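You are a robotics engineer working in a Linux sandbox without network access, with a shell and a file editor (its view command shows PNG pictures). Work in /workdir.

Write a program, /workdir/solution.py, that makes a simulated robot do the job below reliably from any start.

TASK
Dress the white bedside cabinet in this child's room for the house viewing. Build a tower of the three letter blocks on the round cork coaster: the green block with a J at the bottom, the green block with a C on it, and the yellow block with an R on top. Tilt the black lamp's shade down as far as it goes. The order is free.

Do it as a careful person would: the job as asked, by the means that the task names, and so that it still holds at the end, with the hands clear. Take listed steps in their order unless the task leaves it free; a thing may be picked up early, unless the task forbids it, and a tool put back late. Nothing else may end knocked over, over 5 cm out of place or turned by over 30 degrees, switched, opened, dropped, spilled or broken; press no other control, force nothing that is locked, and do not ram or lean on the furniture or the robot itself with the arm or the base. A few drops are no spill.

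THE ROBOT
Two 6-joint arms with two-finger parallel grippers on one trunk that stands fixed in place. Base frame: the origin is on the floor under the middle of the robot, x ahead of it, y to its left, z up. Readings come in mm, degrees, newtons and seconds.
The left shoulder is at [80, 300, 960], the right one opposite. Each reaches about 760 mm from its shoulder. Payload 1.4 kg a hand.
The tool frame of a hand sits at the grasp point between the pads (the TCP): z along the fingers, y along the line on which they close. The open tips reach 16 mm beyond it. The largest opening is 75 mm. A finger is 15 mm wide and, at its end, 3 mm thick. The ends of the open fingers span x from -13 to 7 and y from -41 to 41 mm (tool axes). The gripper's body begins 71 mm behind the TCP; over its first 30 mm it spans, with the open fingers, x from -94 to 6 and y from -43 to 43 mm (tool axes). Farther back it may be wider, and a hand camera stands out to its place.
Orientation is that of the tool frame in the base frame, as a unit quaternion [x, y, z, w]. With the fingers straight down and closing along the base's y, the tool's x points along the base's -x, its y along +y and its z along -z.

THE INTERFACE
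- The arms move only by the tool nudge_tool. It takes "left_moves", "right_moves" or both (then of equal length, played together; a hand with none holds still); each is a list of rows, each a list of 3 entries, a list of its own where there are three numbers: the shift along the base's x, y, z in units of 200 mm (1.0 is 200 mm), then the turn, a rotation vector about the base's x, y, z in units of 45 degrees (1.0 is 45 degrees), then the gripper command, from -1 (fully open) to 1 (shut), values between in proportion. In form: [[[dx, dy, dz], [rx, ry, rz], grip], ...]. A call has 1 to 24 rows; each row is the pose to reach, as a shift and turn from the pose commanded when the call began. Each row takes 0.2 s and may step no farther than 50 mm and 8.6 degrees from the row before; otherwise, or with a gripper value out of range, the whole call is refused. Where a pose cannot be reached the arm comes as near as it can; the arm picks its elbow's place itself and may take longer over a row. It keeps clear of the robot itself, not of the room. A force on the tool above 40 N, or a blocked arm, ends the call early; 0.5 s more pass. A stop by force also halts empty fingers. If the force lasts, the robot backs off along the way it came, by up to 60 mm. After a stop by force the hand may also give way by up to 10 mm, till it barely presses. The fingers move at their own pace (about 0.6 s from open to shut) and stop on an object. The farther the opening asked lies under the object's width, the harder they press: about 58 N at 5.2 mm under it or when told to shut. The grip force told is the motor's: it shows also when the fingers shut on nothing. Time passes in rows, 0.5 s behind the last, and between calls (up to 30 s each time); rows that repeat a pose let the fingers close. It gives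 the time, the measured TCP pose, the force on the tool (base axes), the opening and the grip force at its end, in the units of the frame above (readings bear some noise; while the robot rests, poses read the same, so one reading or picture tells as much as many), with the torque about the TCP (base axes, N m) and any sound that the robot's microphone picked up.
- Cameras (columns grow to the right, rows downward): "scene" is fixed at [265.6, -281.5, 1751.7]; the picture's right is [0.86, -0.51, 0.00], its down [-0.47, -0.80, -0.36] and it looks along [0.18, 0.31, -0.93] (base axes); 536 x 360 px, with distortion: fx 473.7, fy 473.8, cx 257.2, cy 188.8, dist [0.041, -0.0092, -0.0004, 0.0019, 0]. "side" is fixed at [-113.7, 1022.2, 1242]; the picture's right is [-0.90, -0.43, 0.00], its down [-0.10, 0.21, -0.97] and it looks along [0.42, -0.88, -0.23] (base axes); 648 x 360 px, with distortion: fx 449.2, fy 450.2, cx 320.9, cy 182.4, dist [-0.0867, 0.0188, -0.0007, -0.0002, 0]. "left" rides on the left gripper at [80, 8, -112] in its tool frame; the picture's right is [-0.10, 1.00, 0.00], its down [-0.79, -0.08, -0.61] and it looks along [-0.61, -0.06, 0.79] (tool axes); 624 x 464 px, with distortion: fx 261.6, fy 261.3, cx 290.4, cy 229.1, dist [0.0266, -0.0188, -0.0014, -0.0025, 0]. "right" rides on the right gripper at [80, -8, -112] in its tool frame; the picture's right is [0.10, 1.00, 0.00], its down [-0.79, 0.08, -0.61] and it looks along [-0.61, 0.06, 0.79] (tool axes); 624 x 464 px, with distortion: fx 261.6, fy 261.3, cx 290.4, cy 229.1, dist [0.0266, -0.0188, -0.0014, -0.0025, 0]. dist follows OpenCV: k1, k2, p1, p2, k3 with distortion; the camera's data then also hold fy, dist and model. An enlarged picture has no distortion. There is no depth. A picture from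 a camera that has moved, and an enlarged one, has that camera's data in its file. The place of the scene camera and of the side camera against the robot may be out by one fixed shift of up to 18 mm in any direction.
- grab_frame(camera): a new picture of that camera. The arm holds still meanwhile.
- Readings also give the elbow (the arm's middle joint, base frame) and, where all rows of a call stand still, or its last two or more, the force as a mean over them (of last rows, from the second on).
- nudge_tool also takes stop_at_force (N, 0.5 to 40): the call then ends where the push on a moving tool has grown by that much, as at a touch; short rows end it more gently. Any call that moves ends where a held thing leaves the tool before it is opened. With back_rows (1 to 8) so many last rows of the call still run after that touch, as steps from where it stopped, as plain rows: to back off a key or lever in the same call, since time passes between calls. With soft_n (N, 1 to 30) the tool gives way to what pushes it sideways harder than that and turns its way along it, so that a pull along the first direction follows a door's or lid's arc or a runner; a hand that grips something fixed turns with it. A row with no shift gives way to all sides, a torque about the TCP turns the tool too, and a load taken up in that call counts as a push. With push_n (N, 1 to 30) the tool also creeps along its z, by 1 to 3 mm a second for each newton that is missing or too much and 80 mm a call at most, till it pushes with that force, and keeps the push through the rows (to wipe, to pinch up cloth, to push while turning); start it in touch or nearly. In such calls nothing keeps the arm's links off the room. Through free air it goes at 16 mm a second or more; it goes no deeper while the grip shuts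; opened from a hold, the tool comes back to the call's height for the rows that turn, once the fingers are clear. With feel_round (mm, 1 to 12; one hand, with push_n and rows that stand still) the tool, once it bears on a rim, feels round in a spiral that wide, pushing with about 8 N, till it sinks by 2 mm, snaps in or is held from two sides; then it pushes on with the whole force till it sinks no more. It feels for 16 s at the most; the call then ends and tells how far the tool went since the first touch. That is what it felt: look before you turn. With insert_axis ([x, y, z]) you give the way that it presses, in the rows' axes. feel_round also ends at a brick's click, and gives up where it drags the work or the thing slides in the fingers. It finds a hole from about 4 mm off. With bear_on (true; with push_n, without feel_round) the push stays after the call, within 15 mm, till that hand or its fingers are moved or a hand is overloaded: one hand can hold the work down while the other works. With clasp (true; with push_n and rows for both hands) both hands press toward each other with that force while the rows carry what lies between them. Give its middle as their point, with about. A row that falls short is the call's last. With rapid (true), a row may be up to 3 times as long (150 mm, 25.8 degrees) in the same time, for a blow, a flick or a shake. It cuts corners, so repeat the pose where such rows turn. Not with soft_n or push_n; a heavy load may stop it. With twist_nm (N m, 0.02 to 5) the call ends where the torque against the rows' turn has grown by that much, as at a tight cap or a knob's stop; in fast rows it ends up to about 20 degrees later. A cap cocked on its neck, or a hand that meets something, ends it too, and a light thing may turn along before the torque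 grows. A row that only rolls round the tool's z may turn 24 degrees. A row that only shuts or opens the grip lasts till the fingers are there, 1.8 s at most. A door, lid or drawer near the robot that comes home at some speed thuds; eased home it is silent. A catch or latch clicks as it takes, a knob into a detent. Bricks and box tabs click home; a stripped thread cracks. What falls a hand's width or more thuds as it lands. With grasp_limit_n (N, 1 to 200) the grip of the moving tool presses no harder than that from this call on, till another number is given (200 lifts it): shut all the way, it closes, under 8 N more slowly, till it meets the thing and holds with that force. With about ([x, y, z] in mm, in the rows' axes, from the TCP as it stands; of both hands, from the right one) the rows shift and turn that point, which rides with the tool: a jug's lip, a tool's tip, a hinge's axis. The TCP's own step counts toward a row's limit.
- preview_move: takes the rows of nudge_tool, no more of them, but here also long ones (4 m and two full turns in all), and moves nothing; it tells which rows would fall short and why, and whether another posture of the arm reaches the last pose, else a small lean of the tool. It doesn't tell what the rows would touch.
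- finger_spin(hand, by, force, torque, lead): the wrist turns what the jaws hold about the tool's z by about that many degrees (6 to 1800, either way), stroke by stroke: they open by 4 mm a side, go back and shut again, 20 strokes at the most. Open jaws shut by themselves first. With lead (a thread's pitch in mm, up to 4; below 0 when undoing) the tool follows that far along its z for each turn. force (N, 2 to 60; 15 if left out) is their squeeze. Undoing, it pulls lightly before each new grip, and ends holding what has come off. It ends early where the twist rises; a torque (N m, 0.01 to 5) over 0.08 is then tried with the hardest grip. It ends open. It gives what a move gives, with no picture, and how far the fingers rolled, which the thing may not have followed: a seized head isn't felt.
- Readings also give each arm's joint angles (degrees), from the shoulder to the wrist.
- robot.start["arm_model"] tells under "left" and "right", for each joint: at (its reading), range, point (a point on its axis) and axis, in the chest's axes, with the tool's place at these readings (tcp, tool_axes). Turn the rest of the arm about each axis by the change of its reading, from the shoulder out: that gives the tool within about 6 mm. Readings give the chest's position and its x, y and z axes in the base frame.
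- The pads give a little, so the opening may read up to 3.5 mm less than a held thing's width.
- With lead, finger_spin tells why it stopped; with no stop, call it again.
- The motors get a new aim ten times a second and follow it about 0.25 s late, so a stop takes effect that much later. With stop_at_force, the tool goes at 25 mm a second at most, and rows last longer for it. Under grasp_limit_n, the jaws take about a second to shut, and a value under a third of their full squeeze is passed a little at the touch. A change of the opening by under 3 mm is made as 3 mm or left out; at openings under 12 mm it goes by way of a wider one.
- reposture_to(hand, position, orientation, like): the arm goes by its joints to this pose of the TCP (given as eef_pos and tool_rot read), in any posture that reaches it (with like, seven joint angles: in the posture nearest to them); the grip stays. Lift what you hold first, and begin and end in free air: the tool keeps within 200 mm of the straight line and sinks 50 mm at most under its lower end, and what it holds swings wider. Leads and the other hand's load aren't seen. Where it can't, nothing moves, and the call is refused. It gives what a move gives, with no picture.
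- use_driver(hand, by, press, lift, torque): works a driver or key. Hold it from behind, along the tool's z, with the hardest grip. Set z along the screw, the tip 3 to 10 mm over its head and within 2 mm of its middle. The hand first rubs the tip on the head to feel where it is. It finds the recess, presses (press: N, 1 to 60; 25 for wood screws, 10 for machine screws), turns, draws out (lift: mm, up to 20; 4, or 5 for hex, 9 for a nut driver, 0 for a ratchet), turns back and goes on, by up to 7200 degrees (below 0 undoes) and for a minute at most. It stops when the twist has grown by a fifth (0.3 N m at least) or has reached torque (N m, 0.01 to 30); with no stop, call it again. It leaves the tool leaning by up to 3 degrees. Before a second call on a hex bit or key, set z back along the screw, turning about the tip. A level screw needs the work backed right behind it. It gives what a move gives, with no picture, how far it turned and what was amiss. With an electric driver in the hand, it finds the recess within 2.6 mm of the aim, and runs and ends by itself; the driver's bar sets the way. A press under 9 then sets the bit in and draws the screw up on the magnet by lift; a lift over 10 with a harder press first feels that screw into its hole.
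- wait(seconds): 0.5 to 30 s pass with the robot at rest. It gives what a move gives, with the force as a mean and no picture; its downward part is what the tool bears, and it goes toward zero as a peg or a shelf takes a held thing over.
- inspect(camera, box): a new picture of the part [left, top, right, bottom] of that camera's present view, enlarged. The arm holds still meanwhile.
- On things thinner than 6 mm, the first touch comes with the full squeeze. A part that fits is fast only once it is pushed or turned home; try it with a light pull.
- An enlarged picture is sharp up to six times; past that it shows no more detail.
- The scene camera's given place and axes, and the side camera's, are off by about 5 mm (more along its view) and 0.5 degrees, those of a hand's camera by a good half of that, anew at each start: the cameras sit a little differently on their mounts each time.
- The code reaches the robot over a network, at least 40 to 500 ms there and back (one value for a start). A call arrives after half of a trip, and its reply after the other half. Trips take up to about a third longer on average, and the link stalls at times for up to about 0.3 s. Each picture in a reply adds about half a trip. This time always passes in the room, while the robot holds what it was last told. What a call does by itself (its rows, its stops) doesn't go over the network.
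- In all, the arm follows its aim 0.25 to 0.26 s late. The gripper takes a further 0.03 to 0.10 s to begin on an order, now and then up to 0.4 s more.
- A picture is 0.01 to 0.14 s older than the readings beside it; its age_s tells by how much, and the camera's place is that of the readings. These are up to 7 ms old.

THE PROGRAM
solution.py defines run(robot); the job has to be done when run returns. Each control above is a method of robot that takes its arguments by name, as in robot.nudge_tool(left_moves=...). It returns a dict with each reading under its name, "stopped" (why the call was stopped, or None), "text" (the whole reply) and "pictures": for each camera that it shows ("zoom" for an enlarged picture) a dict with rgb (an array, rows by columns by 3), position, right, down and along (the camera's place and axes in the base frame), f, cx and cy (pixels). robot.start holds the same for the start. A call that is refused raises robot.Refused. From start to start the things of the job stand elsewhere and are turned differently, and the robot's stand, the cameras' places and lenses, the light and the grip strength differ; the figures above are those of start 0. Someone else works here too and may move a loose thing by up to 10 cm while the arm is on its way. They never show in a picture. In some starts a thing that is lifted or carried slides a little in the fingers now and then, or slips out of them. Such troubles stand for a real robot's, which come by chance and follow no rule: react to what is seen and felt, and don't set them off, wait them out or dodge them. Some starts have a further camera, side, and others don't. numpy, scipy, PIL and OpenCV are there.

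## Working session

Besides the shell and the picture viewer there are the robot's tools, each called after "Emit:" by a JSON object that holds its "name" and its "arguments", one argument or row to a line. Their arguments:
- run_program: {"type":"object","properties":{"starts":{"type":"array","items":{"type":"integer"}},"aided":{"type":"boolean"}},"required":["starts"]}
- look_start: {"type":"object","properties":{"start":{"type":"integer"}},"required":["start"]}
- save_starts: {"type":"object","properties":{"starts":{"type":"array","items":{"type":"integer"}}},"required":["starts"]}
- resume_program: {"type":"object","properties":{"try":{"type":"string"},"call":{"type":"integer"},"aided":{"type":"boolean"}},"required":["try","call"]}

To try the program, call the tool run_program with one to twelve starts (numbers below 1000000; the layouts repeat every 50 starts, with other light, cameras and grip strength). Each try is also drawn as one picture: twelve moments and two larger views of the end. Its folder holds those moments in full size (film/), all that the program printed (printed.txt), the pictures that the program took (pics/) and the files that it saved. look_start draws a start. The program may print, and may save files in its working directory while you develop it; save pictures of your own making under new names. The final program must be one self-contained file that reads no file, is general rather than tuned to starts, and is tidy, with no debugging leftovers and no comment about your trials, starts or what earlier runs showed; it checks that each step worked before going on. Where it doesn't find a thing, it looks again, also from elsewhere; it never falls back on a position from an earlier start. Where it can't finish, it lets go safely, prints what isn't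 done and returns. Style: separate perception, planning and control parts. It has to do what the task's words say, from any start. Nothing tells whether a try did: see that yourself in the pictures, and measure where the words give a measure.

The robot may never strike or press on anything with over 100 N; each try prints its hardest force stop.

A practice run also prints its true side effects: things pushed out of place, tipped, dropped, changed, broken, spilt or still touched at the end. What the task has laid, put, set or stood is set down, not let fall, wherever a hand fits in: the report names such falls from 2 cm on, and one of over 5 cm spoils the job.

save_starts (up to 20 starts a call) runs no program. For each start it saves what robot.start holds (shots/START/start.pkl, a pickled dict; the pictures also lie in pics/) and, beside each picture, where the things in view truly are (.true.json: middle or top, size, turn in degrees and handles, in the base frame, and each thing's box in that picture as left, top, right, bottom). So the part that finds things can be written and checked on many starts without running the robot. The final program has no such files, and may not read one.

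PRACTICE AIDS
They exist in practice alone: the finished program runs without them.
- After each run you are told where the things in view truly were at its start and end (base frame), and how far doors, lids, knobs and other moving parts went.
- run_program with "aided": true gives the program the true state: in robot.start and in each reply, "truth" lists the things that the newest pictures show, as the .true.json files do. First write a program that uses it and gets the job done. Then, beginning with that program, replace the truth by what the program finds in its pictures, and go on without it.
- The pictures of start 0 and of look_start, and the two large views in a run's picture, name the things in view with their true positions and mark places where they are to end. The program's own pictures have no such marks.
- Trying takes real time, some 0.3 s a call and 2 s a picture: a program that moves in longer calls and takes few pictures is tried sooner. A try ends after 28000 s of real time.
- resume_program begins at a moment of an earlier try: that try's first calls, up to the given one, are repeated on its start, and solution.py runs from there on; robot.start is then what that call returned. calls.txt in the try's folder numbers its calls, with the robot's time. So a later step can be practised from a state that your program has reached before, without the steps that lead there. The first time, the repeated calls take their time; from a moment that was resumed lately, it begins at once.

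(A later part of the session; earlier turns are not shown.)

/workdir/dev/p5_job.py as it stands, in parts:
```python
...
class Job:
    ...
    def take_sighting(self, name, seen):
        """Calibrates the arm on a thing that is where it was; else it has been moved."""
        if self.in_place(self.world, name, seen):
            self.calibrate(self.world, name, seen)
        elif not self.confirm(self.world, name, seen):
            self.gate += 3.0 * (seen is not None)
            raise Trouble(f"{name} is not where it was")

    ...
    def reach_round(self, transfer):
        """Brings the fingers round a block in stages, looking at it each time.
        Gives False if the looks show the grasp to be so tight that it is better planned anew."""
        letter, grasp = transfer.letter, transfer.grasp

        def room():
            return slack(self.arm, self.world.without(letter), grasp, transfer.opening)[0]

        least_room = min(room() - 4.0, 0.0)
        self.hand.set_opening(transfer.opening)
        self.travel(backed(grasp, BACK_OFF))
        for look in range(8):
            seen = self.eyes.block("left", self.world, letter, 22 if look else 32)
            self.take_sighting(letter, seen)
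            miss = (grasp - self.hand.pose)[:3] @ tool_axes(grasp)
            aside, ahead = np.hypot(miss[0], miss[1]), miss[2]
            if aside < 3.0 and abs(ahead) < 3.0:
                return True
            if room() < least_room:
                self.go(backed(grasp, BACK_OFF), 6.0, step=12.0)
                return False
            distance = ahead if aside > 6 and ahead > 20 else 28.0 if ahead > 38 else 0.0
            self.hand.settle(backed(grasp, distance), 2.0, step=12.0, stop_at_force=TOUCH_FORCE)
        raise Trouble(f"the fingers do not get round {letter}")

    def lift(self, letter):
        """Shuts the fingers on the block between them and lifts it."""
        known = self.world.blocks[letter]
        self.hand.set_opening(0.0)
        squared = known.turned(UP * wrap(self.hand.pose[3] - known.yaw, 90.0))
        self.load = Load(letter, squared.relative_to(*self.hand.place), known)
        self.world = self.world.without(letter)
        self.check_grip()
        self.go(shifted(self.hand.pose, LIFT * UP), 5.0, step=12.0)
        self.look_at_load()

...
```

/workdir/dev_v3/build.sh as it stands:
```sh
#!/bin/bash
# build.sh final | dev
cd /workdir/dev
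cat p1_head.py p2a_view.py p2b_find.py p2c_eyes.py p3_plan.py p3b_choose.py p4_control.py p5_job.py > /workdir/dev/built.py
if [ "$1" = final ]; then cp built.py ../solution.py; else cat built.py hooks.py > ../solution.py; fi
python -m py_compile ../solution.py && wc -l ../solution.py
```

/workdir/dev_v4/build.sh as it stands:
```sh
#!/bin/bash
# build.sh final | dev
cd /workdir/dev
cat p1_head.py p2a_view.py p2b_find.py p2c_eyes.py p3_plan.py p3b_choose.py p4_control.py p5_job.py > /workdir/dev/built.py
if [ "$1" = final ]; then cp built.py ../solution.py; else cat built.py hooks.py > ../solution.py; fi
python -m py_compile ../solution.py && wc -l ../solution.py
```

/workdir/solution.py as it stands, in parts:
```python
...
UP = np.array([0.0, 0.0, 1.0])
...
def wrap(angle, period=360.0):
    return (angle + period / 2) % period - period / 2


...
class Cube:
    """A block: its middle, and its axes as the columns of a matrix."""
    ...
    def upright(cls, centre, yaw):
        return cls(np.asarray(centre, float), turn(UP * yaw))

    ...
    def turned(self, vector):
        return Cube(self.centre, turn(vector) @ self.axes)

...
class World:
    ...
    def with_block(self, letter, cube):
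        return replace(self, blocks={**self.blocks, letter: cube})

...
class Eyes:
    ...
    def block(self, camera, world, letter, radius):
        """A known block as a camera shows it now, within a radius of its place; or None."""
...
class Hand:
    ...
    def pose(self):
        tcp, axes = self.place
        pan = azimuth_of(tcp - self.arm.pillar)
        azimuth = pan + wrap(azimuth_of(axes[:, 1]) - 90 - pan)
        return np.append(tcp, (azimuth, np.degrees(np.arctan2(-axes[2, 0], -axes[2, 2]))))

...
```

Emit:
{"name": "run_program", "arguments": {
  "starts": [300,301,302,303,304,305,306,307,308,309],
  "aided": true
}}

```text
start 300: the program ran to its end; ended at 259 s after 179 calls; force stops 0; side effects: none; picture: runs/033_start300/film.png
truly, at the start (base frame, mm): letter block middle [434.0, 170.0, 737.0], turned 178.0 degrees; coaster top [529.0, 49.0, 726.0], turned -19.0 degrees; letter block middle [556.0, 186.0, 737.0], turned -46.0 degrees; letter block middle [403.0, -147.0, 737.0], turned -125.0 degrees; lamp shade middle [547.0, -100.0, 1045.0], turned to 33.0 degrees (shut -30.0, open 35.0); desk lamp middle [560.0, -195.0, 871.0], turned -82.0 degrees; lamp switch middle [559.0, -191.0, 1037.0], turned to 90.0 degrees (shut 0.0, open 90.0); coaster middle [529.0, 49.0, 723.0], turned -19.0 degrees
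truly, at the end (base frame, mm): letter block middle [530.0, 47.0, 743.0], turned 145.0 degrees; coaster top [529.0, 48.0, 726.0], turned -19.0 degrees; letter block middle [531.0, 45.0, 777.0], turned -35.0 degrees; letter block middle [532.0, 46.0, 811.0], turned -125.0 degrees; lamp shade middle [547.0, -102.0, 984.0], turned to -30.0 degrees (shut -30.0, open 35.0); desk lamp middle [560.0, -195.0, 871.0], turned -82.0 degrees; lamp switch middle [554.0, -151.0, 1063.0], turned to 90.0 degrees (shut 0.0, open 90.0); coaster middle [529.0, 48.0, 723.0], turned -19.0 degrees
truly, parts that move: lamp shade turns from -30 (shut) to 35 (open) degrees: 33 at the start, -30 to 33 on the way, -30 at the end; lamp switch turns from 0 (shut) to 90 (open) degrees: 90 at the start, 90 to 90 on the way, 90 at the end; cabinet left door turns from 0 (shut) to 105 (open) degrees: 0 at the start, 0 to 0 on the way, 0 at the end; tide pools book cover turns from 0 (shut) to 180 (open) degrees: -0 at the start, -0 to -0 on the way, -0 at the end; cabinet right door turns from 0 (shut) to 105 (open) degrees: 0 at the start, 0 to 0 on the way, 0 at the end
MODE ['lose', 'J', 30, 120, 0, 20]
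Looking again: harness: block lost.
The tower stands and the shade is down.

start 301: the program ran to its end; ended at 262 s after 186 calls; force stops 0; side effects: none; picture: runs/033_start301/film.png
truly, at the start (base frame, mm): letter block middle [405.0, 112.0, 737.0], turned 0.0 degrees; coaster top [583.0, 24.0, 726.0], turned -16.0 degrees; letter block middle [627.0, 145.0, 737.0], turned -17.0 degrees; letter block middle [394.0, -88.0, 737.0], turned -46.0 degrees; lamp shade middle [547.0, -100.0, 1045.0], turned to 33.0 degrees (shut -30.0, open 35.0); desk lamp middle [560.0, -195.0, 871.0], turned -82.0 degrees; lamp switch middle [559.0, -191.0, 1037.0], turned to 90.0 degrees (shut 0.0, open 90.0); coaster middle [583.0, 24.0, 723.0], turned -16.0 degrees
truly, at the end (base frame, mm): letter block middle [585.0, 24.0, 743.0], turned -35.0 degrees; coaster top [583.0, 24.0, 726.0], turned -16.0 degrees; letter block middle [585.0, 26.0, 777.0], turned -34.0 degrees; letter block middle [584.0, 27.0, 811.0], turned -34.0 degrees; lamp shade middle [547.0, -102.0, 984.0], turned to -30.0 degrees (shut -30.0, open 35.0); desk lamp middle [560.0, -195.0, 871.0], turned -82.0 degrees; lamp switch middle [554.0, -151.0, 1063.0], turned to 90.0 degrees (shut 0.0, open 90.0); coaster middle [583.0, 24.0, 723.0], turned -16.0 degrees
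truly, parts that move: lamp shade turns from -30 (shut) to 35 (open) degrees: 33 at the start, -30 to 33 on the way, -30 at the end; lamp switch turns from 0 (shut) to 90 (open) degrees: 90 at the start, 90 to 90 on the way, 90 at the end; cabinet left door turns from 0 (shut) to 105 (open) degrees: 0 at the start, 0 to 0 on the way, 0 at the end; tide pools book cover turns from 0 (shut) to 180 (open) degrees: -0 at the start, -0 to -0 on the way, -0 at the end; cabinet right door turns from 0 (shut) to 105 (open) degrees: 0 at the start, 0 to 0 on the way, 0 at the end
MODE ['lose', 'C', 12, 90, 34, 20]
Looking again: harness: block lost.
The tower stands and the shade is down.

start 302: the program ran to its end; ended at 366 s after 305 calls; force stops 0; side effects: none; picture: runs/033_start302/film.png
truly, at the start (base frame, mm): letter block middle [472.0, 119.0, 737.0], turned -99.0 degrees; coaster top [575.0, 58.0, 726.0], turned 34.0 degrees; letter block middle [616.0, 205.0, 737.0], turned -52.0 degrees; letter block middle [409.0, -46.0, 737.0], turned -170.0 degrees; lamp shade middle [547.0, -50.0, 1045.0], turned to 33.0 degrees (shut -30.0, open 35.0); desk lamp middle [560.0, -145.0, 871.0], turned -82.0 degrees; lamp switch middle [559.0, -141.0, 1037.0], turned to 90.0 degrees (shut 0.0, open 90.0); coaster middle [575.0, 58.0, 723.0], turned 34.0 degrees
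truly, at the end (base frame, mm): letter block middle [575.0, 57.0, 743.0], turned -130.0 degrees; coaster top [575.0, 58.0, 726.0], turned 34.0 degrees; letter block middle [577.0, 56.0, 777.0], turned -130.0 degrees; letter block middle [576.0, 55.0, 811.0], turned -155.0 degrees; lamp shade middle [547.0, -52.0, 984.0], turned to -30.0 degrees (shut -30.0, open 35.0); desk lamp middle [560.0, -145.0, 871.0], turned -82.0 degrees; coaster middle [575.0, 58.0, 723.0], turned 34.0 degrees; lamp switch middle [554.0, -101.0, 1063.0], turned to 90.0 degrees (shut 0.0, open 90.0)
truly, parts that move: lamp shade turns from -30 (shut) to 35 (open) degrees: 33 at the start, -30 to 33 on the way, -30 at the end; lamp switch turns from 0 (shut) to 90 (open) degrees: 90 at the start, 90 to 90 on the way, 90 at the end; cabinet left door turns from 0 (shut) to 105 (open) degrees: 0 at the start, 0 to 0 on the way, 0 at the end; tide pools book cover turns from 0 (shut) to 180 (open) degrees: -0 at the start, -0 to -0 on the way, -0 at the end; cabinet right door turns from 0 (shut) to 105 (open) degrees: 0 at the start, 0 to 0 on the way, 0 at the end
MODE ['lose', 'R', 46, 90, 0, 0]
Looking again: harness: block lost.
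Looking again: R is not where it was.
Looking again: R is not where it was.
Looking again: R is not where it was.
Looking again: R is not where it was.
Looking again: R is not where it was.
Looking again: R is not where it was.
Looking again: R is not where it was.
The tower stands and the shade is down.

start 303: the program ran to its end; ended at 415 s after 295 calls; force stops 0; side effects: none; picture: runs/033_start303/film.png
truly, at the start (base frame, mm): letter block middle [382.0, 171.0, 737.0], turned 107.0 degrees; coaster top [488.0, -22.0, 726.0], turned -75.0 degrees; letter block middle [599.0, 212.0, 737.0], turned 157.0 degrees; letter block middle [364.0, -48.0, 737.0], turned 7.0 degrees; lamp shade middle [497.0, -100.0, 1045.0], turned to 33.0 degrees (shut -30.0, open 35.0); desk lamp middle [510.0, -195.0, 871.0], turned -82.0 degrees; lamp switch middle [509.0, -191.0, 1037.0], turned to 90.0 degrees (shut 0.0, open 90.0); coaster middle [488.0, -22.0, 723.0], turned -75.0 degrees
truly, at the end (base frame, mm): letter block middle [488.0, -22.0, 743.0], turned 40.0 degrees; coaster top [488.0, -22.0, 726.0], turned -75.0 degrees; letter block middle [487.0, -22.0, 777.0], turned 70.0 degrees; letter block middle [489.0, -22.0, 811.0], turned -99.0 degrees; lamp shade middle [502.0, -102.0, 984.0], turned to -30.0 degrees (shut -30.0, open 35.0); desk lamp middle [512.0, -195.0, 871.0], turned -83.0 degrees; lamp switch middle [507.0, -151.0, 1063.0], turned to 90.0 degrees (shut 0.0, open 90.0); coaster middle [488.0, -22.0, 723.0], turned -75.0 degrees
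truly, parts that move: lamp shade turns from -30 (shut) to 35 (open) degrees: 33 at the start, -30 to 33 on the way, -30 at the end; lamp switch turns from 0 (shut) to 90 (open) degrees: 90 at the start, 90 to 90 on the way, 90 at the end; cabinet left door turns from 0 (shut) to 105 (open) degrees: 0 at the start, 0 to 0 on the way, 0 at the end; tide pools book cover turns from 0 (shut) to 180 (open) degrees: -0 at the start, -0 to -0 on the way, -0 at the end; cabinet right door turns from 0 (shut) to 105 (open) degrees: 0 at the start, 0 to 0 on the way, 0 at the end
MODE ['lose', 'C', 56, 150, 0, 0]
Looking again: harness: block lost.
Looking again: C is not where it was.
Looking again: C is not where it was.
Looking again: C is not where it was.
Looking again: C is not where it was.
Looking again: C is not where it was.
Looking again: C is not where it was.
Looking again: R is not where it was.
The tower stands and the shade is down.

start 304: the program ran to its end; ended at 226 s after 179 calls; force stops 0; side effects: none; picture: runs/033_start304/film.png
truly, at the start (base frame, mm): letter block middle [512.0, 197.0, 737.0], turned -49.0 degrees; coaster top [525.0, 72.0, 726.0], turned 169.0 degrees; letter block middle [580.0, 198.0, 737.0], turned -90.0 degrees; letter block middle [469.0, -129.0, 737.0], turned 82.0 degrees; lamp shade middle [597.0, -100.0, 1045.0], turned to 33.0 degrees (shut -30.0, open 35.0); desk lamp middle [610.0, -195.0, 871.0], turned -82.0 degrees; lamp switch middle [609.0, -191.0, 1037.0], turned to 90.0 degrees (shut 0.0, open 90.0); coaster middle [525.0, 72.0, 723.0], turned 169.0 degrees
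truly, at the end (base frame, mm): letter block middle [526.0, 71.0, 743.0], turned -115.0 degrees; coaster top [525.0, 72.0, 726.0], turned 169.0 degrees; letter block middle [527.0, 70.0, 777.0], turned -116.0 degrees; letter block middle [528.0, 71.0, 811.0], turned 65.0 degrees; lamp shade middle [597.0, -102.0, 984.0], turned to -30.0 degrees (shut -30.0, open 35.0); coaster middle [525.0, 72.0, 723.0], turned 169.0 degrees; desk lamp middle [610.0, -195.0, 871.0], turned -82.0 degrees; lamp switch middle [604.0, -151.0, 1063.0], turned to 90.0 degrees (shut 0.0, open 90.0)
truly, parts that move: lamp shade turns from -30 (shut) to 35 (open) degrees: 33 at the start, -30 to 33 on the way, -30 at the end; lamp switch turns from 0 (shut) to 90 (open) degrees: 90 at the start, 90 to 90 on the way, 90 at the end; cabinet left door turns from 0 (shut) to 105 (open) degrees: 0 at the start, 0 to 0 on the way, 0 at the end; tide pools book cover turns from 0 (shut) to 180 (open) degrees: -0 at the start, -0 to -0 on the way, -0 at the end; cabinet right door turns from 0 (shut) to 105 (open) degrees: 0 at the start, 0 to 0 on the way, 0 at the end
MODE ['lose', 'R', 13, 0, 68, 30]
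Looking again: harness: block lost.
The tower stands and the shade is down.

start 305: the program ran to its end; ended at 216 s after 174 calls; force stops 0; side effects: none; picture: runs/033_start305/film.png
truly, at the start (base frame, mm): letter block middle [411.0, 184.0, 737.0], turned -129.0 degrees; coaster top [436.0, 44.0, 726.0], turned 63.0 degrees; letter block middle [618.0, 173.0, 737.0], turned -131.0 degrees; letter block middle [415.0, -67.0, 737.0], turned -99.0 degrees; lamp shade middle [547.0, -100.0, 1045.0], turned to 33.0 degrees (shut -30.0, open 35.0); desk lamp middle [560.0, -195.0, 871.0], turned -82.0 degrees; lamp switch middle [559.0, -191.0, 1037.0], turned to 90.0 degrees (shut 0.0, open 90.0); coaster middle [436.0, 44.0, 723.0], turned 63.0 degrees
truly, at the end (base frame, mm): letter block middle [435.0, 43.0, 743.0], turned -35.0 degrees; coaster top [436.0, 44.0, 726.0], turned 63.0 degrees; letter block middle [434.0, 43.0, 777.0], turned -125.0 degrees; letter block middle [434.0, 44.0, 811.0], turned -125.0 degrees; lamp shade middle [551.0, -103.0, 984.0], turned to -30.0 degrees (shut -30.0, open 35.0); coaster middle [436.0, 44.0, 723.0], turned 63.0 degrees; desk lamp middle [562.0, -195.0, 871.0], turned -83.0 degrees; lamp switch middle [557.0, -152.0, 1063.0], turned to 90.0 degrees (shut 0.0, open 90.0)
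truly, parts that move: lamp shade turns from -30 (shut) to 35 (open) degrees: 33 at the start, -30 to 33 on the way, -30 at the end; lamp switch turns from 0 (shut) to 90 (open) degrees: 90 at the start, 90 to 90 on the way, 90 at the end; cabinet left door turns from 0 (shut) to 105 (open) degrees: 0 at the start, 0 to 0 on the way, 0 at the end; tide pools book cover turns from 0 (shut) to 180 (open) degrees: -0 at the start, -0 to -0 on the way, -0 at the end; cabinet right door turns from 0 (shut) to 105 (open) degrees: 0 at the start, 0 to 0 on the way, 0 at the end
MODE ['coaster', 'J', -50, 50]
Looking again: coaster is not where it was.
The tower stands and the shade is down.

start 306: the program ran to its end; ended at 294 s after 199 calls; force stops 0; side effects: none; picture: runs/033_start306/film.png
truly, at the start (base frame, mm): letter block middle [437.0, 121.0, 737.0], turned 109.0 degrees; coaster top [590.0, 0.0, 726.0], turned -79.0 degrees; letter block middle [618.0, 214.0, 737.0], turned -77.0 degrees; letter block middle [441.0, -96.0, 737.0], turned 173.0 degrees; lamp shade middle [597.0, -100.0, 1045.0], turned to 33.0 degrees (shut -30.0, open 35.0); desk lamp middle [610.0, -195.0, 871.0], turned -82.0 degrees; lamp switch middle [609.0, -191.0, 1037.0], turned to 90.0 degrees (shut 0.0, open 90.0); coaster middle [590.0, 0.0, 723.0], turned -79.0 degrees
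truly, at the end (base frame, mm): letter block middle [590.0, 1.0, 743.0], turned 140.0 degrees; coaster top [590.0, 0.0, 726.0], turned -79.0 degrees; letter block middle [589.0, 0.0, 777.0], turned -129.0 degrees; letter block middle [591.0, -1.0, 811.0], turned 141.0 degrees; lamp shade middle [598.0, -102.0, 984.0], turned to -30.0 degrees (shut -30.0, open 35.0); desk lamp middle [611.0, -195.0, 871.0], turned -82.0 degrees; lamp switch middle [605.0, -151.0, 1063.0], turned to 90.0 degrees (shut 0.0, open 90.0); coaster middle [590.0, 0.0, 723.0], turned -79.0 degrees
truly, parts that move: lamp shade turns from -30 (shut) to 35 (open) degrees: 33 at the start, -30 to 33 on the way, -30 at the end; lamp switch turns from 0 (shut) to 90 (open) degrees: 90 at the start, 90 to 90 on the way, 90 at the end; cabinet left door turns from 0 (shut) to 105 (open) degrees: 0 at the start, 0 to 0 on the way, 0 at the end; tide pools book cover turns from 0 (shut) to 180 (open) degrees: -0 at the start, -0 to -0 on the way, -0 at the end; cabinet right door turns from 0 (shut) to 105 (open) degrees: 0 at the start, 0 to 0 on the way, 0 at the end
MODE ['lamp', -30, 50]
Looking again: C is not where it was.
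Looking again: the lamp is not where it was.
The tower stands and the shade is down.

start 307: the program ran to its end; ended at 166 s after 138 calls; force stops 0; side effects: none; picture: runs/033_start307/film.png
truly, at the start (base frame, mm): letter block middle [389.0, 132.0, 737.0], turned 67.0 degrees; coaster top [535.0, 45.0, 726.0], turned 111.0 degrees; letter block middle [567.0, 267.0, 737.0], turned -25.0 degrees; letter block middle [428.0, -70.0, 737.0], turned -49.0 degrees; lamp shade middle [547.0, -50.0, 1045.0], turned to 33.0 degrees (shut -30.0, open 35.0); desk lamp middle [560.0, -145.0, 871.0], turned -82.0 degrees; lamp switch middle [559.0, -141.0, 1037.0], turned to 90.0 degrees (shut 0.0, open 90.0); coaster middle [535.0, 45.0, 723.0], turned 111.0 degrees
truly, at the end (base frame, mm): letter block middle [535.0, 47.0, 743.0], turned 45.0 degrees; coaster top [535.0, 45.0, 726.0], turned 111.0 degrees; letter block middle [536.0, 46.0, 777.0], turned -45.0 degrees; letter block middle [537.0, 47.0, 811.0], turned -44.0 degrees; lamp shade middle [548.0, -52.0, 984.0], turned to -30.0 degrees (shut -30.0, open 35.0); desk lamp middle [561.0, -145.0, 871.0], turned -82.0 degrees; coaster middle [535.0, 45.0, 723.0], turned 111.0 degrees; lamp switch middle [555.0, -101.0, 1063.0], turned to 90.0 degrees (shut 0.0, open 90.0)
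truly, parts that move: lamp shade turns from -30 (shut) to 35 (open) degrees: 33 at the start, -30 to 33 on the way, -30 at the end; lamp switch turns from 0 (shut) to 90 (open) degrees: 90 at the start, 90 to 90 on the way, 90 at the end; cabinet left door turns from 0 (shut) to 105 (open) degrees: 0 at the start, 0 to 0 on the way, 0 at the end; tide pools book cover turns from 0 (shut) to 180 (open) degrees: -0 at the start, -0 to -0 on the way, -0 at the end; cabinet right door turns from 0 (shut) to 105 (open) degrees: 0 at the start, 0 to 0 on the way, 0 at the end
MODE ['blind', 'coaster', 'R']
The tower stands and the shade is down.

start 308: the program ran to its end; ended at 280 s after 219 calls; force stops 0; side effects: none; picture: runs/033_start308/film.png
truly, at the start (base frame, mm): letter block middle [478.0, 224.0, 737.0], turned 4.0 degrees; coaster top [500.0, 60.0, 726.0], turned -90.0 degrees; letter block middle [585.0, 81.0, 737.0], turned 163.0 degrees; letter block middle [474.0, -40.0, 737.0], turned -167.0 degrees; lamp shade middle [547.0, -100.0, 1045.0], turned to 33.0 degrees (shut -30.0, open 35.0); desk lamp middle [560.0, -195.0, 871.0], turned -82.0 degrees; lamp switch middle [559.0, -191.0, 1037.0], turned to 90.0 degrees (shut 0.0, open 90.0); coaster middle [500.0, 60.0, 723.0], turned -90.0 degrees
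truly, at the end (base frame, mm): letter block middle [497.0, 61.0, 743.0], turned -25.0 degrees; coaster top [499.0, 60.0, 726.0], turned -90.0 degrees; letter block middle [497.0, 60.0, 777.0], turned 155.0 degrees; letter block middle [496.0, 60.0, 811.0], turned 155.0 degrees; lamp shade middle [551.0, -102.0, 984.0], turned to -30.0 degrees (shut -30.0, open 35.0); coaster middle [499.0, 60.0, 723.0], turned -90.0 degrees; desk lamp middle [562.0, -195.0, 871.0], turned -84.0 degrees; lamp switch middle [557.0, -151.0, 1063.0], turned to 90.0 degrees (shut 0.0, open 90.0)
truly, parts that move: lamp shade turns from -30 (shut) to 35 (open) degrees: 33 at the start, -30 to 33 on the way, -30 at the end; lamp switch turns from 0 (shut) to 90 (open) degrees: 90 at the start, 90 to 90 on the way, 90 at the end; cabinet left door turns from 0 (shut) to 105 (open) degrees: 0 at the start, 0 to 0 on the way, 0 at the end; cabinet right door turns from 0 (shut) to 105 (open) degrees: 0 at the start, 0 to 0 on the way, 0 at the end; tide pools book cover turns from 0 (shut) to 180 (open) degrees: -0 at the start, -0 to -0 on the way, -0 at the end
MODE ['lose', 'J', 54, 90, 0, 0]
Looking again: harness: block lost.
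Looking again: J is not where it was.
The tower stands and the shade is down.

start 309: the program ran to its end; ended at 233 s after 174 calls; force stops 0; side effects: none; picture: runs/033_start309/film.png
truly, at the start (base frame, mm): letter block middle [451.0, 222.0, 737.0], turned 148.0 degrees; coaster top [586.0, 61.0, 726.0], turned -29.0 degrees; letter block middle [620.0, 189.0, 737.0], turned 28.0 degrees; letter block middle [447.0, 42.0, 737.0], turned 106.0 degrees; lamp shade middle [597.0, -100.0, 1045.0], turned to 33.0 degrees (shut -30.0, open 35.0); desk lamp middle [610.0, -195.0, 871.0], turned -82.0 degrees; lamp switch middle [609.0, -191.0, 1037.0], turned to 90.0 degrees (shut 0.0, open 90.0); coaster middle [586.0, 61.0, 723.0], turned -29.0 degrees
truly, at the end (base frame, mm): letter block middle [585.0, 59.0, 743.0], turned 155.0 degrees; coaster top [586.0, 61.0, 726.0], turned -29.0 degrees; letter block middle [583.0, 59.0, 777.0], turned -25.0 degrees; letter block middle [585.0, 58.0, 811.0], turned 155.0 degrees; lamp shade middle [597.0, -102.0, 984.0], turned to -30.0 degrees (shut -30.0, open 35.0); coaster middle [586.0, 61.0, 723.0], turned -29.0 degrees; desk lamp middle [610.0, -195.0, 871.0], turned -82.0 degrees; lamp switch middle [604.0, -151.0, 1063.0], turned to 90.0 degrees (shut 0.0, open 90.0)
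truly, parts that move: lamp shade turns from -30 (shut) to 35 (open) degrees: 33 at the start, -30 to 33 on the way, -30 at the end; lamp switch turns from 0 (shut) to 90 (open) degrees: 90 at the start, 90 to 90 on the way, 90 at the end; cabinet left door turns from 0 (shut) to 105 (open) degrees: 0 at the start, 0 to 0 on the way, 0 at the end; tide pools book cover turns from 0 (shut) to 180 (open) degrees: -0 at the start, -0 to -0 on the way, -0 at the end; cabinet right door turns from 0 (shut) to 105 (open) degrees: 0 at the start, 0 to 0 on the way, 0 at the end
MODE ['blind', 'J', 'C']
Looking again: J is not where it was.
The tower stands and the shade is down.
```

```bash
cd /workdir/runs; awk '/HARNESS/{f=1} f' 033_start302/out.txt | grep -v " move \| open \|cal=\| letter" | cut -c1-250 | head -48; echo ......; awk '/HARNESS/{f=1} f' 033_start303/out.txt | grep -v " move \| open \|cal=\| letter" | cut -c1-250 | head -50
```

```text
[101   136s] HARNESS sets R at [538.1  79.3 766.3]
[105   145s] LET_GO
Looking again: harness: block lost.
[111   156s] SURVEY
[115   161s]      coaster [577.8  56.4 747.8] q 0.58
[116   161s]      cube green Cube([578.1  54.4 798.1] yaw -39.5 lean 0.0) q (0.78, 0.45, 0.37)
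[117   161s]      cube green None q (0.00, 0.00, 0.00, 0.00, 0.00)
[117   161s]      cube yellow Cube([520.8  91.3 693. ] yaw -36.5 lean 0.0) q (0.75, 0.74, 0.74, 0.48, 0.47)
[118   161s]      lamp Lamp([ 563.2 -144.9  743.3] az 98.6 el 7.1) F [-2.   0.2 -1.2] (33.00)
[118   161s]   search scene top 743.34 co [577.8  56.2 749.3] {R: Cube([523.7  82.7 760.3] yaw -36.5 lean 0.0), C: Cube([578.   54.1 800.3] yaw -39.5 lean 0.0), J: Cube([577.4  54.4 766.3] yaw -39.8 lean 0.0)} Lamp([ 563.2 -144.9  743.3] az 98.6 el 7
[119   161s]      cube yellow Cube([529.9  84.  759.2] yaw -37.3 lean 15.6) q (0.90, 0.90, 0.59, 0.57, 0.21)
[120   161s]      cube green Cube([580.9  55.9 792.5] yaw -39.7 lean 0.7) q (0.86, 0.45, 0.45)
[120   161s]     calib C ([ 2.9  1.8 -7.9], [ 0.2  0.7 -0.3])
[121   161s]      cube yellow Cube([526.6  80.2 763.4] yaw -43.1 lean 3.9) q (0.58, 0.17)
[121   161s]    miss R ([ 2.8 -2.5  3.1], [ 2.4  3.1 -6.6])
[122   161s]      coaster [577.6  55.2 749.4] q 0.60
[122   161s]    miss coaster ([-0.1 -1.   0. ], [0. 0. 0.])
[123   161s]      coaster [577.5  55.2 749.5] q 0.60
[123   161s]      cube green Cube([576.7  54.9 766.6] yaw -39.8 lean 0.2) q (0.88, 0.00)
[123   161s]      cube green Cube([578.4  53.6 800. ] yaw -40.0 lean 0.5) q (0.90, 0.50)
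[123   161s]   tower True ([-0.8 -0.4  0. ], [0.4 0.1 0. ]) (-39.77, -40.02)
[123   161s] TRANSFER Transfer(letter='R', grasp=array([518.3,  86.7, 768.3, -36.5,  45. ]), opening=60.0, yaw=np.float64(-40.0237904370796), place=None)
[127   172s]      cube yellow Cube([528.4  80.1 765.2] yaw -37.5 lean 16.3) q (0.97, 0.97, 0.69, 0.69, 0.45)
[127   172s]    miss R ([ 4.7 -2.5  4.9], [ -8.  -14.2  -0.7])
Looking again: R is not where it was.
[127   172s] SURVEY
[131   178s]      coaster [577.8  56.4 747.3] q 0.57
[132   178s]      cube yellow Cube([524.1  82.4 770.5] yaw -36.3 lean 0.0) q (0.73, 0.44)
[133   178s]      cube green Cube([578.1  54.3 798.3] yaw -39.4 lean 0.1) q (0.78, 0.44, 0.37)
[134   178s]      lamp Lamp([ 563.1 -144.9  743.3] az 98.6 el 7.1) F [ 0.1 -1.2 -2.6] (33.00)
[134   178s]   search scene top 743.34 co [577.8  56.2 749.3] {C: Cube([578.   54.1 800.3] yaw -39.4 lean 0.0), J: Cube([577.7  54.1 766.3] yaw -39.8 lean 0.0), R: Cube([523.6  83.7 760.3] yaw -36.3 lean 0.0)} Lamp([ 563.1 -144.9  743.3] az 98.6 el 7
[135   178s]      cube yellow Cube([528.3  84.2 766.3] yaw -37.0 lean 16.1) q (0.90, 0.57, 0.49, 0.39)
[136   178s]      cube green Cube([579.   56.6 800.4] yaw -39.6 lean 0.3) q (0.90, 0.53, 0.46)
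[136   178s]     calib C ([0.9 2.5 0. ], [-0.   0.3 -0.2])
[137   178s]      cube yellow Cube([527.4  81.9 766.2] yaw -37.0 lean 16.2) q (0.90, 0.46)
[137   178s]    miss R ([ 3.7 -1.8  5.9], [ -7.6 -14.3  -0.4])
[138   178s]      coaster [577.7  55.2 749.3] q 0.59
[138   178s]    miss coaster ([-0.1 -1.  -0. ], [0. 0. 0.])
[139   178s]      coaster [577.2  55.9 749.7] q 0.60
[139   178s]      cube green Cube([576.9  54.8 766.3] yaw -39.7 lean 0.2) q (0.88, 0.00)
[139   178s]      cube green Cube([577.5  54.9 800.6] yaw -39.3 lean 0.4) q (0.90, 0.49)
[139   178s]   tower True ([-1.  -0.2  0. ], [ 1.1 -0.5  0. ]) (-39.66, -39.31)
[139   178s] TRANSFER Transfer(letter='R', grasp=array([518.2,  87.7, 768.3, -36.3,  45. ]), opening=60.0, yaw=np.float64(-39.30855899983886), place=None)
[143   188s]      cube yellow Cube([527.8  80.  765.5] yaw -37.6 lean 16.3) q (0.98, 0.98, 0.71, 0.71, 0.40)
[143   188s]    miss R ([ 4.2 -3.7  5.1], [ -7.9 -14.3  -1. ])
Looking again: R is not where it was.
[143   188s] SURVEY
[147   194s]      coaster [577.8  56.5 747.1] q 0.57
......
[ 52    77s] HARNESS sets C at [425.4  -2.2 759.2]
[ 57    89s] LET_GO
Looking again: harness: block lost.
[ 63   100s] SURVEY
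[ 66   105s]      coaster [474.4 -30.2 740.9] q 0.84
[ 67   105s]      cube yellow Cube([350.6 -55.6 756.8] yaw 6.7 lean 0.5) q (0.91, 0.46, 0.46)
[ 68   105s]      cube green Cube([474.3 -29.5 758.6] yaw 40.2 lean 0.4) q (0.90, 0.36)
[ 69   105s]      cube green Cube([422.4   7.7 756.7] yaw -44.5 lean 0.3) q (0.60, 0.59, 0.47, 0.45, 0.00)
[ 70   105s]      lamp Lamp([ 497.  -201.2  736.2] az 98.0 el 5.9) F [-1.4 -2.4 -1.9] (33.00)
[ 70   105s]   search scene top 736.24 co [474.  -30.3 742.2] {C: Cube([423.1   7.9 753.2] yaw -44.5 lean 0.0), J: Cube([474.1 -29.6 759.2] yaw 40.2 lean 0.0), R: Cube([351.2 -55.6 753.2] yaw 6.7 lean 0.0)} Lamp([ 497.  -201.2  736.2] az 98.0 el 5.9)
[ 71   105s]      cube yellow Cube([349.1 -58.  756.7] yaw 6.8 lean 0.4) q (0.99, 0.32, 0.32)
[ 71   105s]     calib R ([-2.1 -2.4  3.5], [-0.4  0.1  0.1])
[ 72   105s]      cube green None q (0.44, 0.44)
[ 72   105s]    miss C None
[ 73   105s]      cube green Cube([473.3 -27.4 760.7] yaw 41.2 lean 1.0) q (0.83, 0.29)
[ 73   105s]    miss J ([-0.8  2.2  1.4], [-0.5 -0.8  1. ])
[ 74   105s]      coaster [473.  -28.8 743.6] q 0.44
[ 74   105s]      cube green Cube([473.6 -28.4 760.3] yaw 41.0 lean 1.0) q (0.84, 0.20)
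[ 74   105s]   tower True ([0.1 1.3 0. ]) (40.99)
[ 74   105s] TRANSFER Transfer(letter='C', grasp=array([417.8,  13.2, 761.2, -44.5,  50. ]), opening=60.0, yaw=np.float64(-49.0077632129582), place=None)
[ 77   117s]      cube green Cube([424.2   0.9 757.4] yaw 42.5 lean 15.4) q (0.97, 0.97, 0.97, 0.79, 0.78)
[ 77   117s]    miss C ([ 1.1 -7.1  4.2], [-10.9 -10.8  -3. ])
Looking again: C is not where it was.
[ 77   117s] SURVEY
[ 80   122s]      coaster [474.3 -30.2 741. ] q 0.83
[ 81   122s]      cube yellow Cube([350.6 -55.6 756.6] yaw 6.7 lean 0.5) q (0.91, 0.46)
[ 82   122s]      cube green Cube([422.2   7.7 756.7] yaw -44.6 lean 0.3) q (0.60, 0.45)
[ 83   122s]      cube green Cube([473.9 -29.6 759.9] yaw 40.2 lean 0.4) q (0.90, 0.41, 0.39)
[ 84   122s]      lamp Lamp([ 497.  -201.2  736.2] az 98.0 el 5.9) F [ 0.1 -2.6 -1.2] (33.00)
[ 84   122s]   search scene top 736.24 co [474.  -30.3 742.2] {J: Cube([474.1 -29.6 759.2] yaw 40.2 lean 0.0), C: Cube([423.    8.  753.2] yaw -44.6 lean 0.0), R: Cube([351.2 -55.6 753.2] yaw 6.7 lean 0.0)} Lamp([ 497.  -201.2  736.2] az 98.0 el 5.9)
[ 85   122s]      cube yellow Cube([350.9 -55.6 753.4] yaw 6.8 lean 0.2) q (1.00, 0.33, 0.33)
[ 85   122s]     calib R ([-0.3 -0.   0.2], [-0.2 -0.1  0.1])
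[ 86   122s]      cube green None q (0.52, 0.43)
[ 86   122s]    miss C None
[ 87   122s]      cube green Cube([473.6 -28.2 760.2] yaw 41.1 lean 1.0) q (0.83, 0.54)
[ 87   122s]    miss J ([-0.5  1.4  1. ], [-0.7 -0.7  0.9])
[ 88   122s]      coaster [473.8 -29.7 743. ] q 0.44
[ 88   122s]      cube green Cube([473.6 -28.1 760.2] yaw 41.0 lean 0.8) q (0.83, 0.30)
[ 88   122s]   tower True ([-0.   1.2  0. ]) (41.00)
[ 88   122s] TRANSFER Transfer(letter='C', grasp=array([417.7,  13.3, 761.2, -44.6,  50. ]), opening=60.0, yaw=np.float64(-49.002808657227476), place=None)
[ 91   134s]      cube green Cube([424.3   1.  757.7] yaw 42.4 lean 15.3) q (0.97, 0.97, 0.97, 0.79, 0.48)
[ 91   134s]    miss C ([ 1.3 -6.9  4.5], [-10.9 -10.7  -2.9])
Looking again: C is not where it was.
[ 91   134s] SURVEY
[ 95   141s]      coaster [474.3 -30.2 741.1] q 0.83
[ 96   141s]      cube yellow Cube([350.6 -55.7 756.8] yaw 6.7 lean 0.5) q (0.91, 0.46)
[ 97   141s]      cube green Cube([422.3   7.8 756.4] yaw -44.6 lean 0.3) q (0.60, 0.45)
[ 98   141s]      cube green Cube([474.  -29.6 759.5] yaw 40.3 lean 0.3) q (0.90, 0.41, 0.39)
[ 99   141s]      lamp Lamp([ 497.  -201.2  736.2] az 98.0 el 5.9) F [ 0.4 -1.6 -1.4] (33.00)
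[ 99   141s]   search scene top 736.24 co [474.  -30.3 742.2] {J: Cube([474.1 -29.6 759.2] yaw 40.3 lean 0.0), C: Cube([423.    8.  753.2] yaw -44.6 lean 0.0), R: Cube([351.2 -55.6 753.2] yaw 6.7 lean 0.0)} Lamp([ 497.  -201.2  736.2] az 98.0 el 5.9)
```

```bash
cd /workdir/dev; python - <<'EOF'
def sub(f,a,b):
    s=open(f).read(); assert s.count(a)==1,(f,a,s.count(a)); open(f,'w').write(s.replace(a,b))
f='p5_job.py'
sub(f,'''        Gives False if the looks show the grasp to be so tight that it is better planned anew."""
''','''        Gives False if the grasp is better planned anew: where the looks show it to be tight,
        or the block to lean, which the fixed cameras hardly show."""
''')
sub(f,'''            seen = self.eyes.block("left", self.world, letter, 22 if look else 32)
            self.take_sighting(letter, seen)
''','''            seen = self.eyes.block("left", self.world, letter, 22 if look else 32)
            if not look and seen is not None and seen.lean > self.world.blocks[letter].lean + 7:
                self.world = self.world.with_block(letter, seen)
                return False
            self.take_sighting(letter, seen)
''')
sub(f,'''        squared = known.turned(UP * wrap(self.hand.pose[3] - known.yaw, 90.0))
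''','''        squared = Cube.upright(known.centre, self.hand.pose[3])
''')
EOF
./build.sh dev; grep -h "miss [JCR] (" ../runs/032_*/out.txt ../runs/019_*/out.txt ../runs/023_*/out.txt | python -c "
import sys,re,numpy as np
A=np.array([[float(x) for x in re.findall(r'-?\d+\.\d*',l.split('miss')[1])] for l in sys.stdin])
print(len(A),'tilt miss percentiles',np.percentile(np.hypot(A[:,3],A[:,4]),[50,95,99,100]))"
python mkharness.py '{"302":["lose","R",46,90,0,0],"303":["lose","C",56,150,0,0],"308":["lose","J",54,90,0,0],"310":["lose","R",58,180,0,20],"311":["lose","C",62,60,0,40],"312":["lose","C",47,0,0,0],"313":["lose","R",54,270,0,0],"314":["lose","J",58,200,0,30]}' && python -m py_compile ../solution.py
```

```text
1865 ../solution.py
576 tilt miss percentiles [0.2236068  0.63245553 1.10386653 2.70185122]
```

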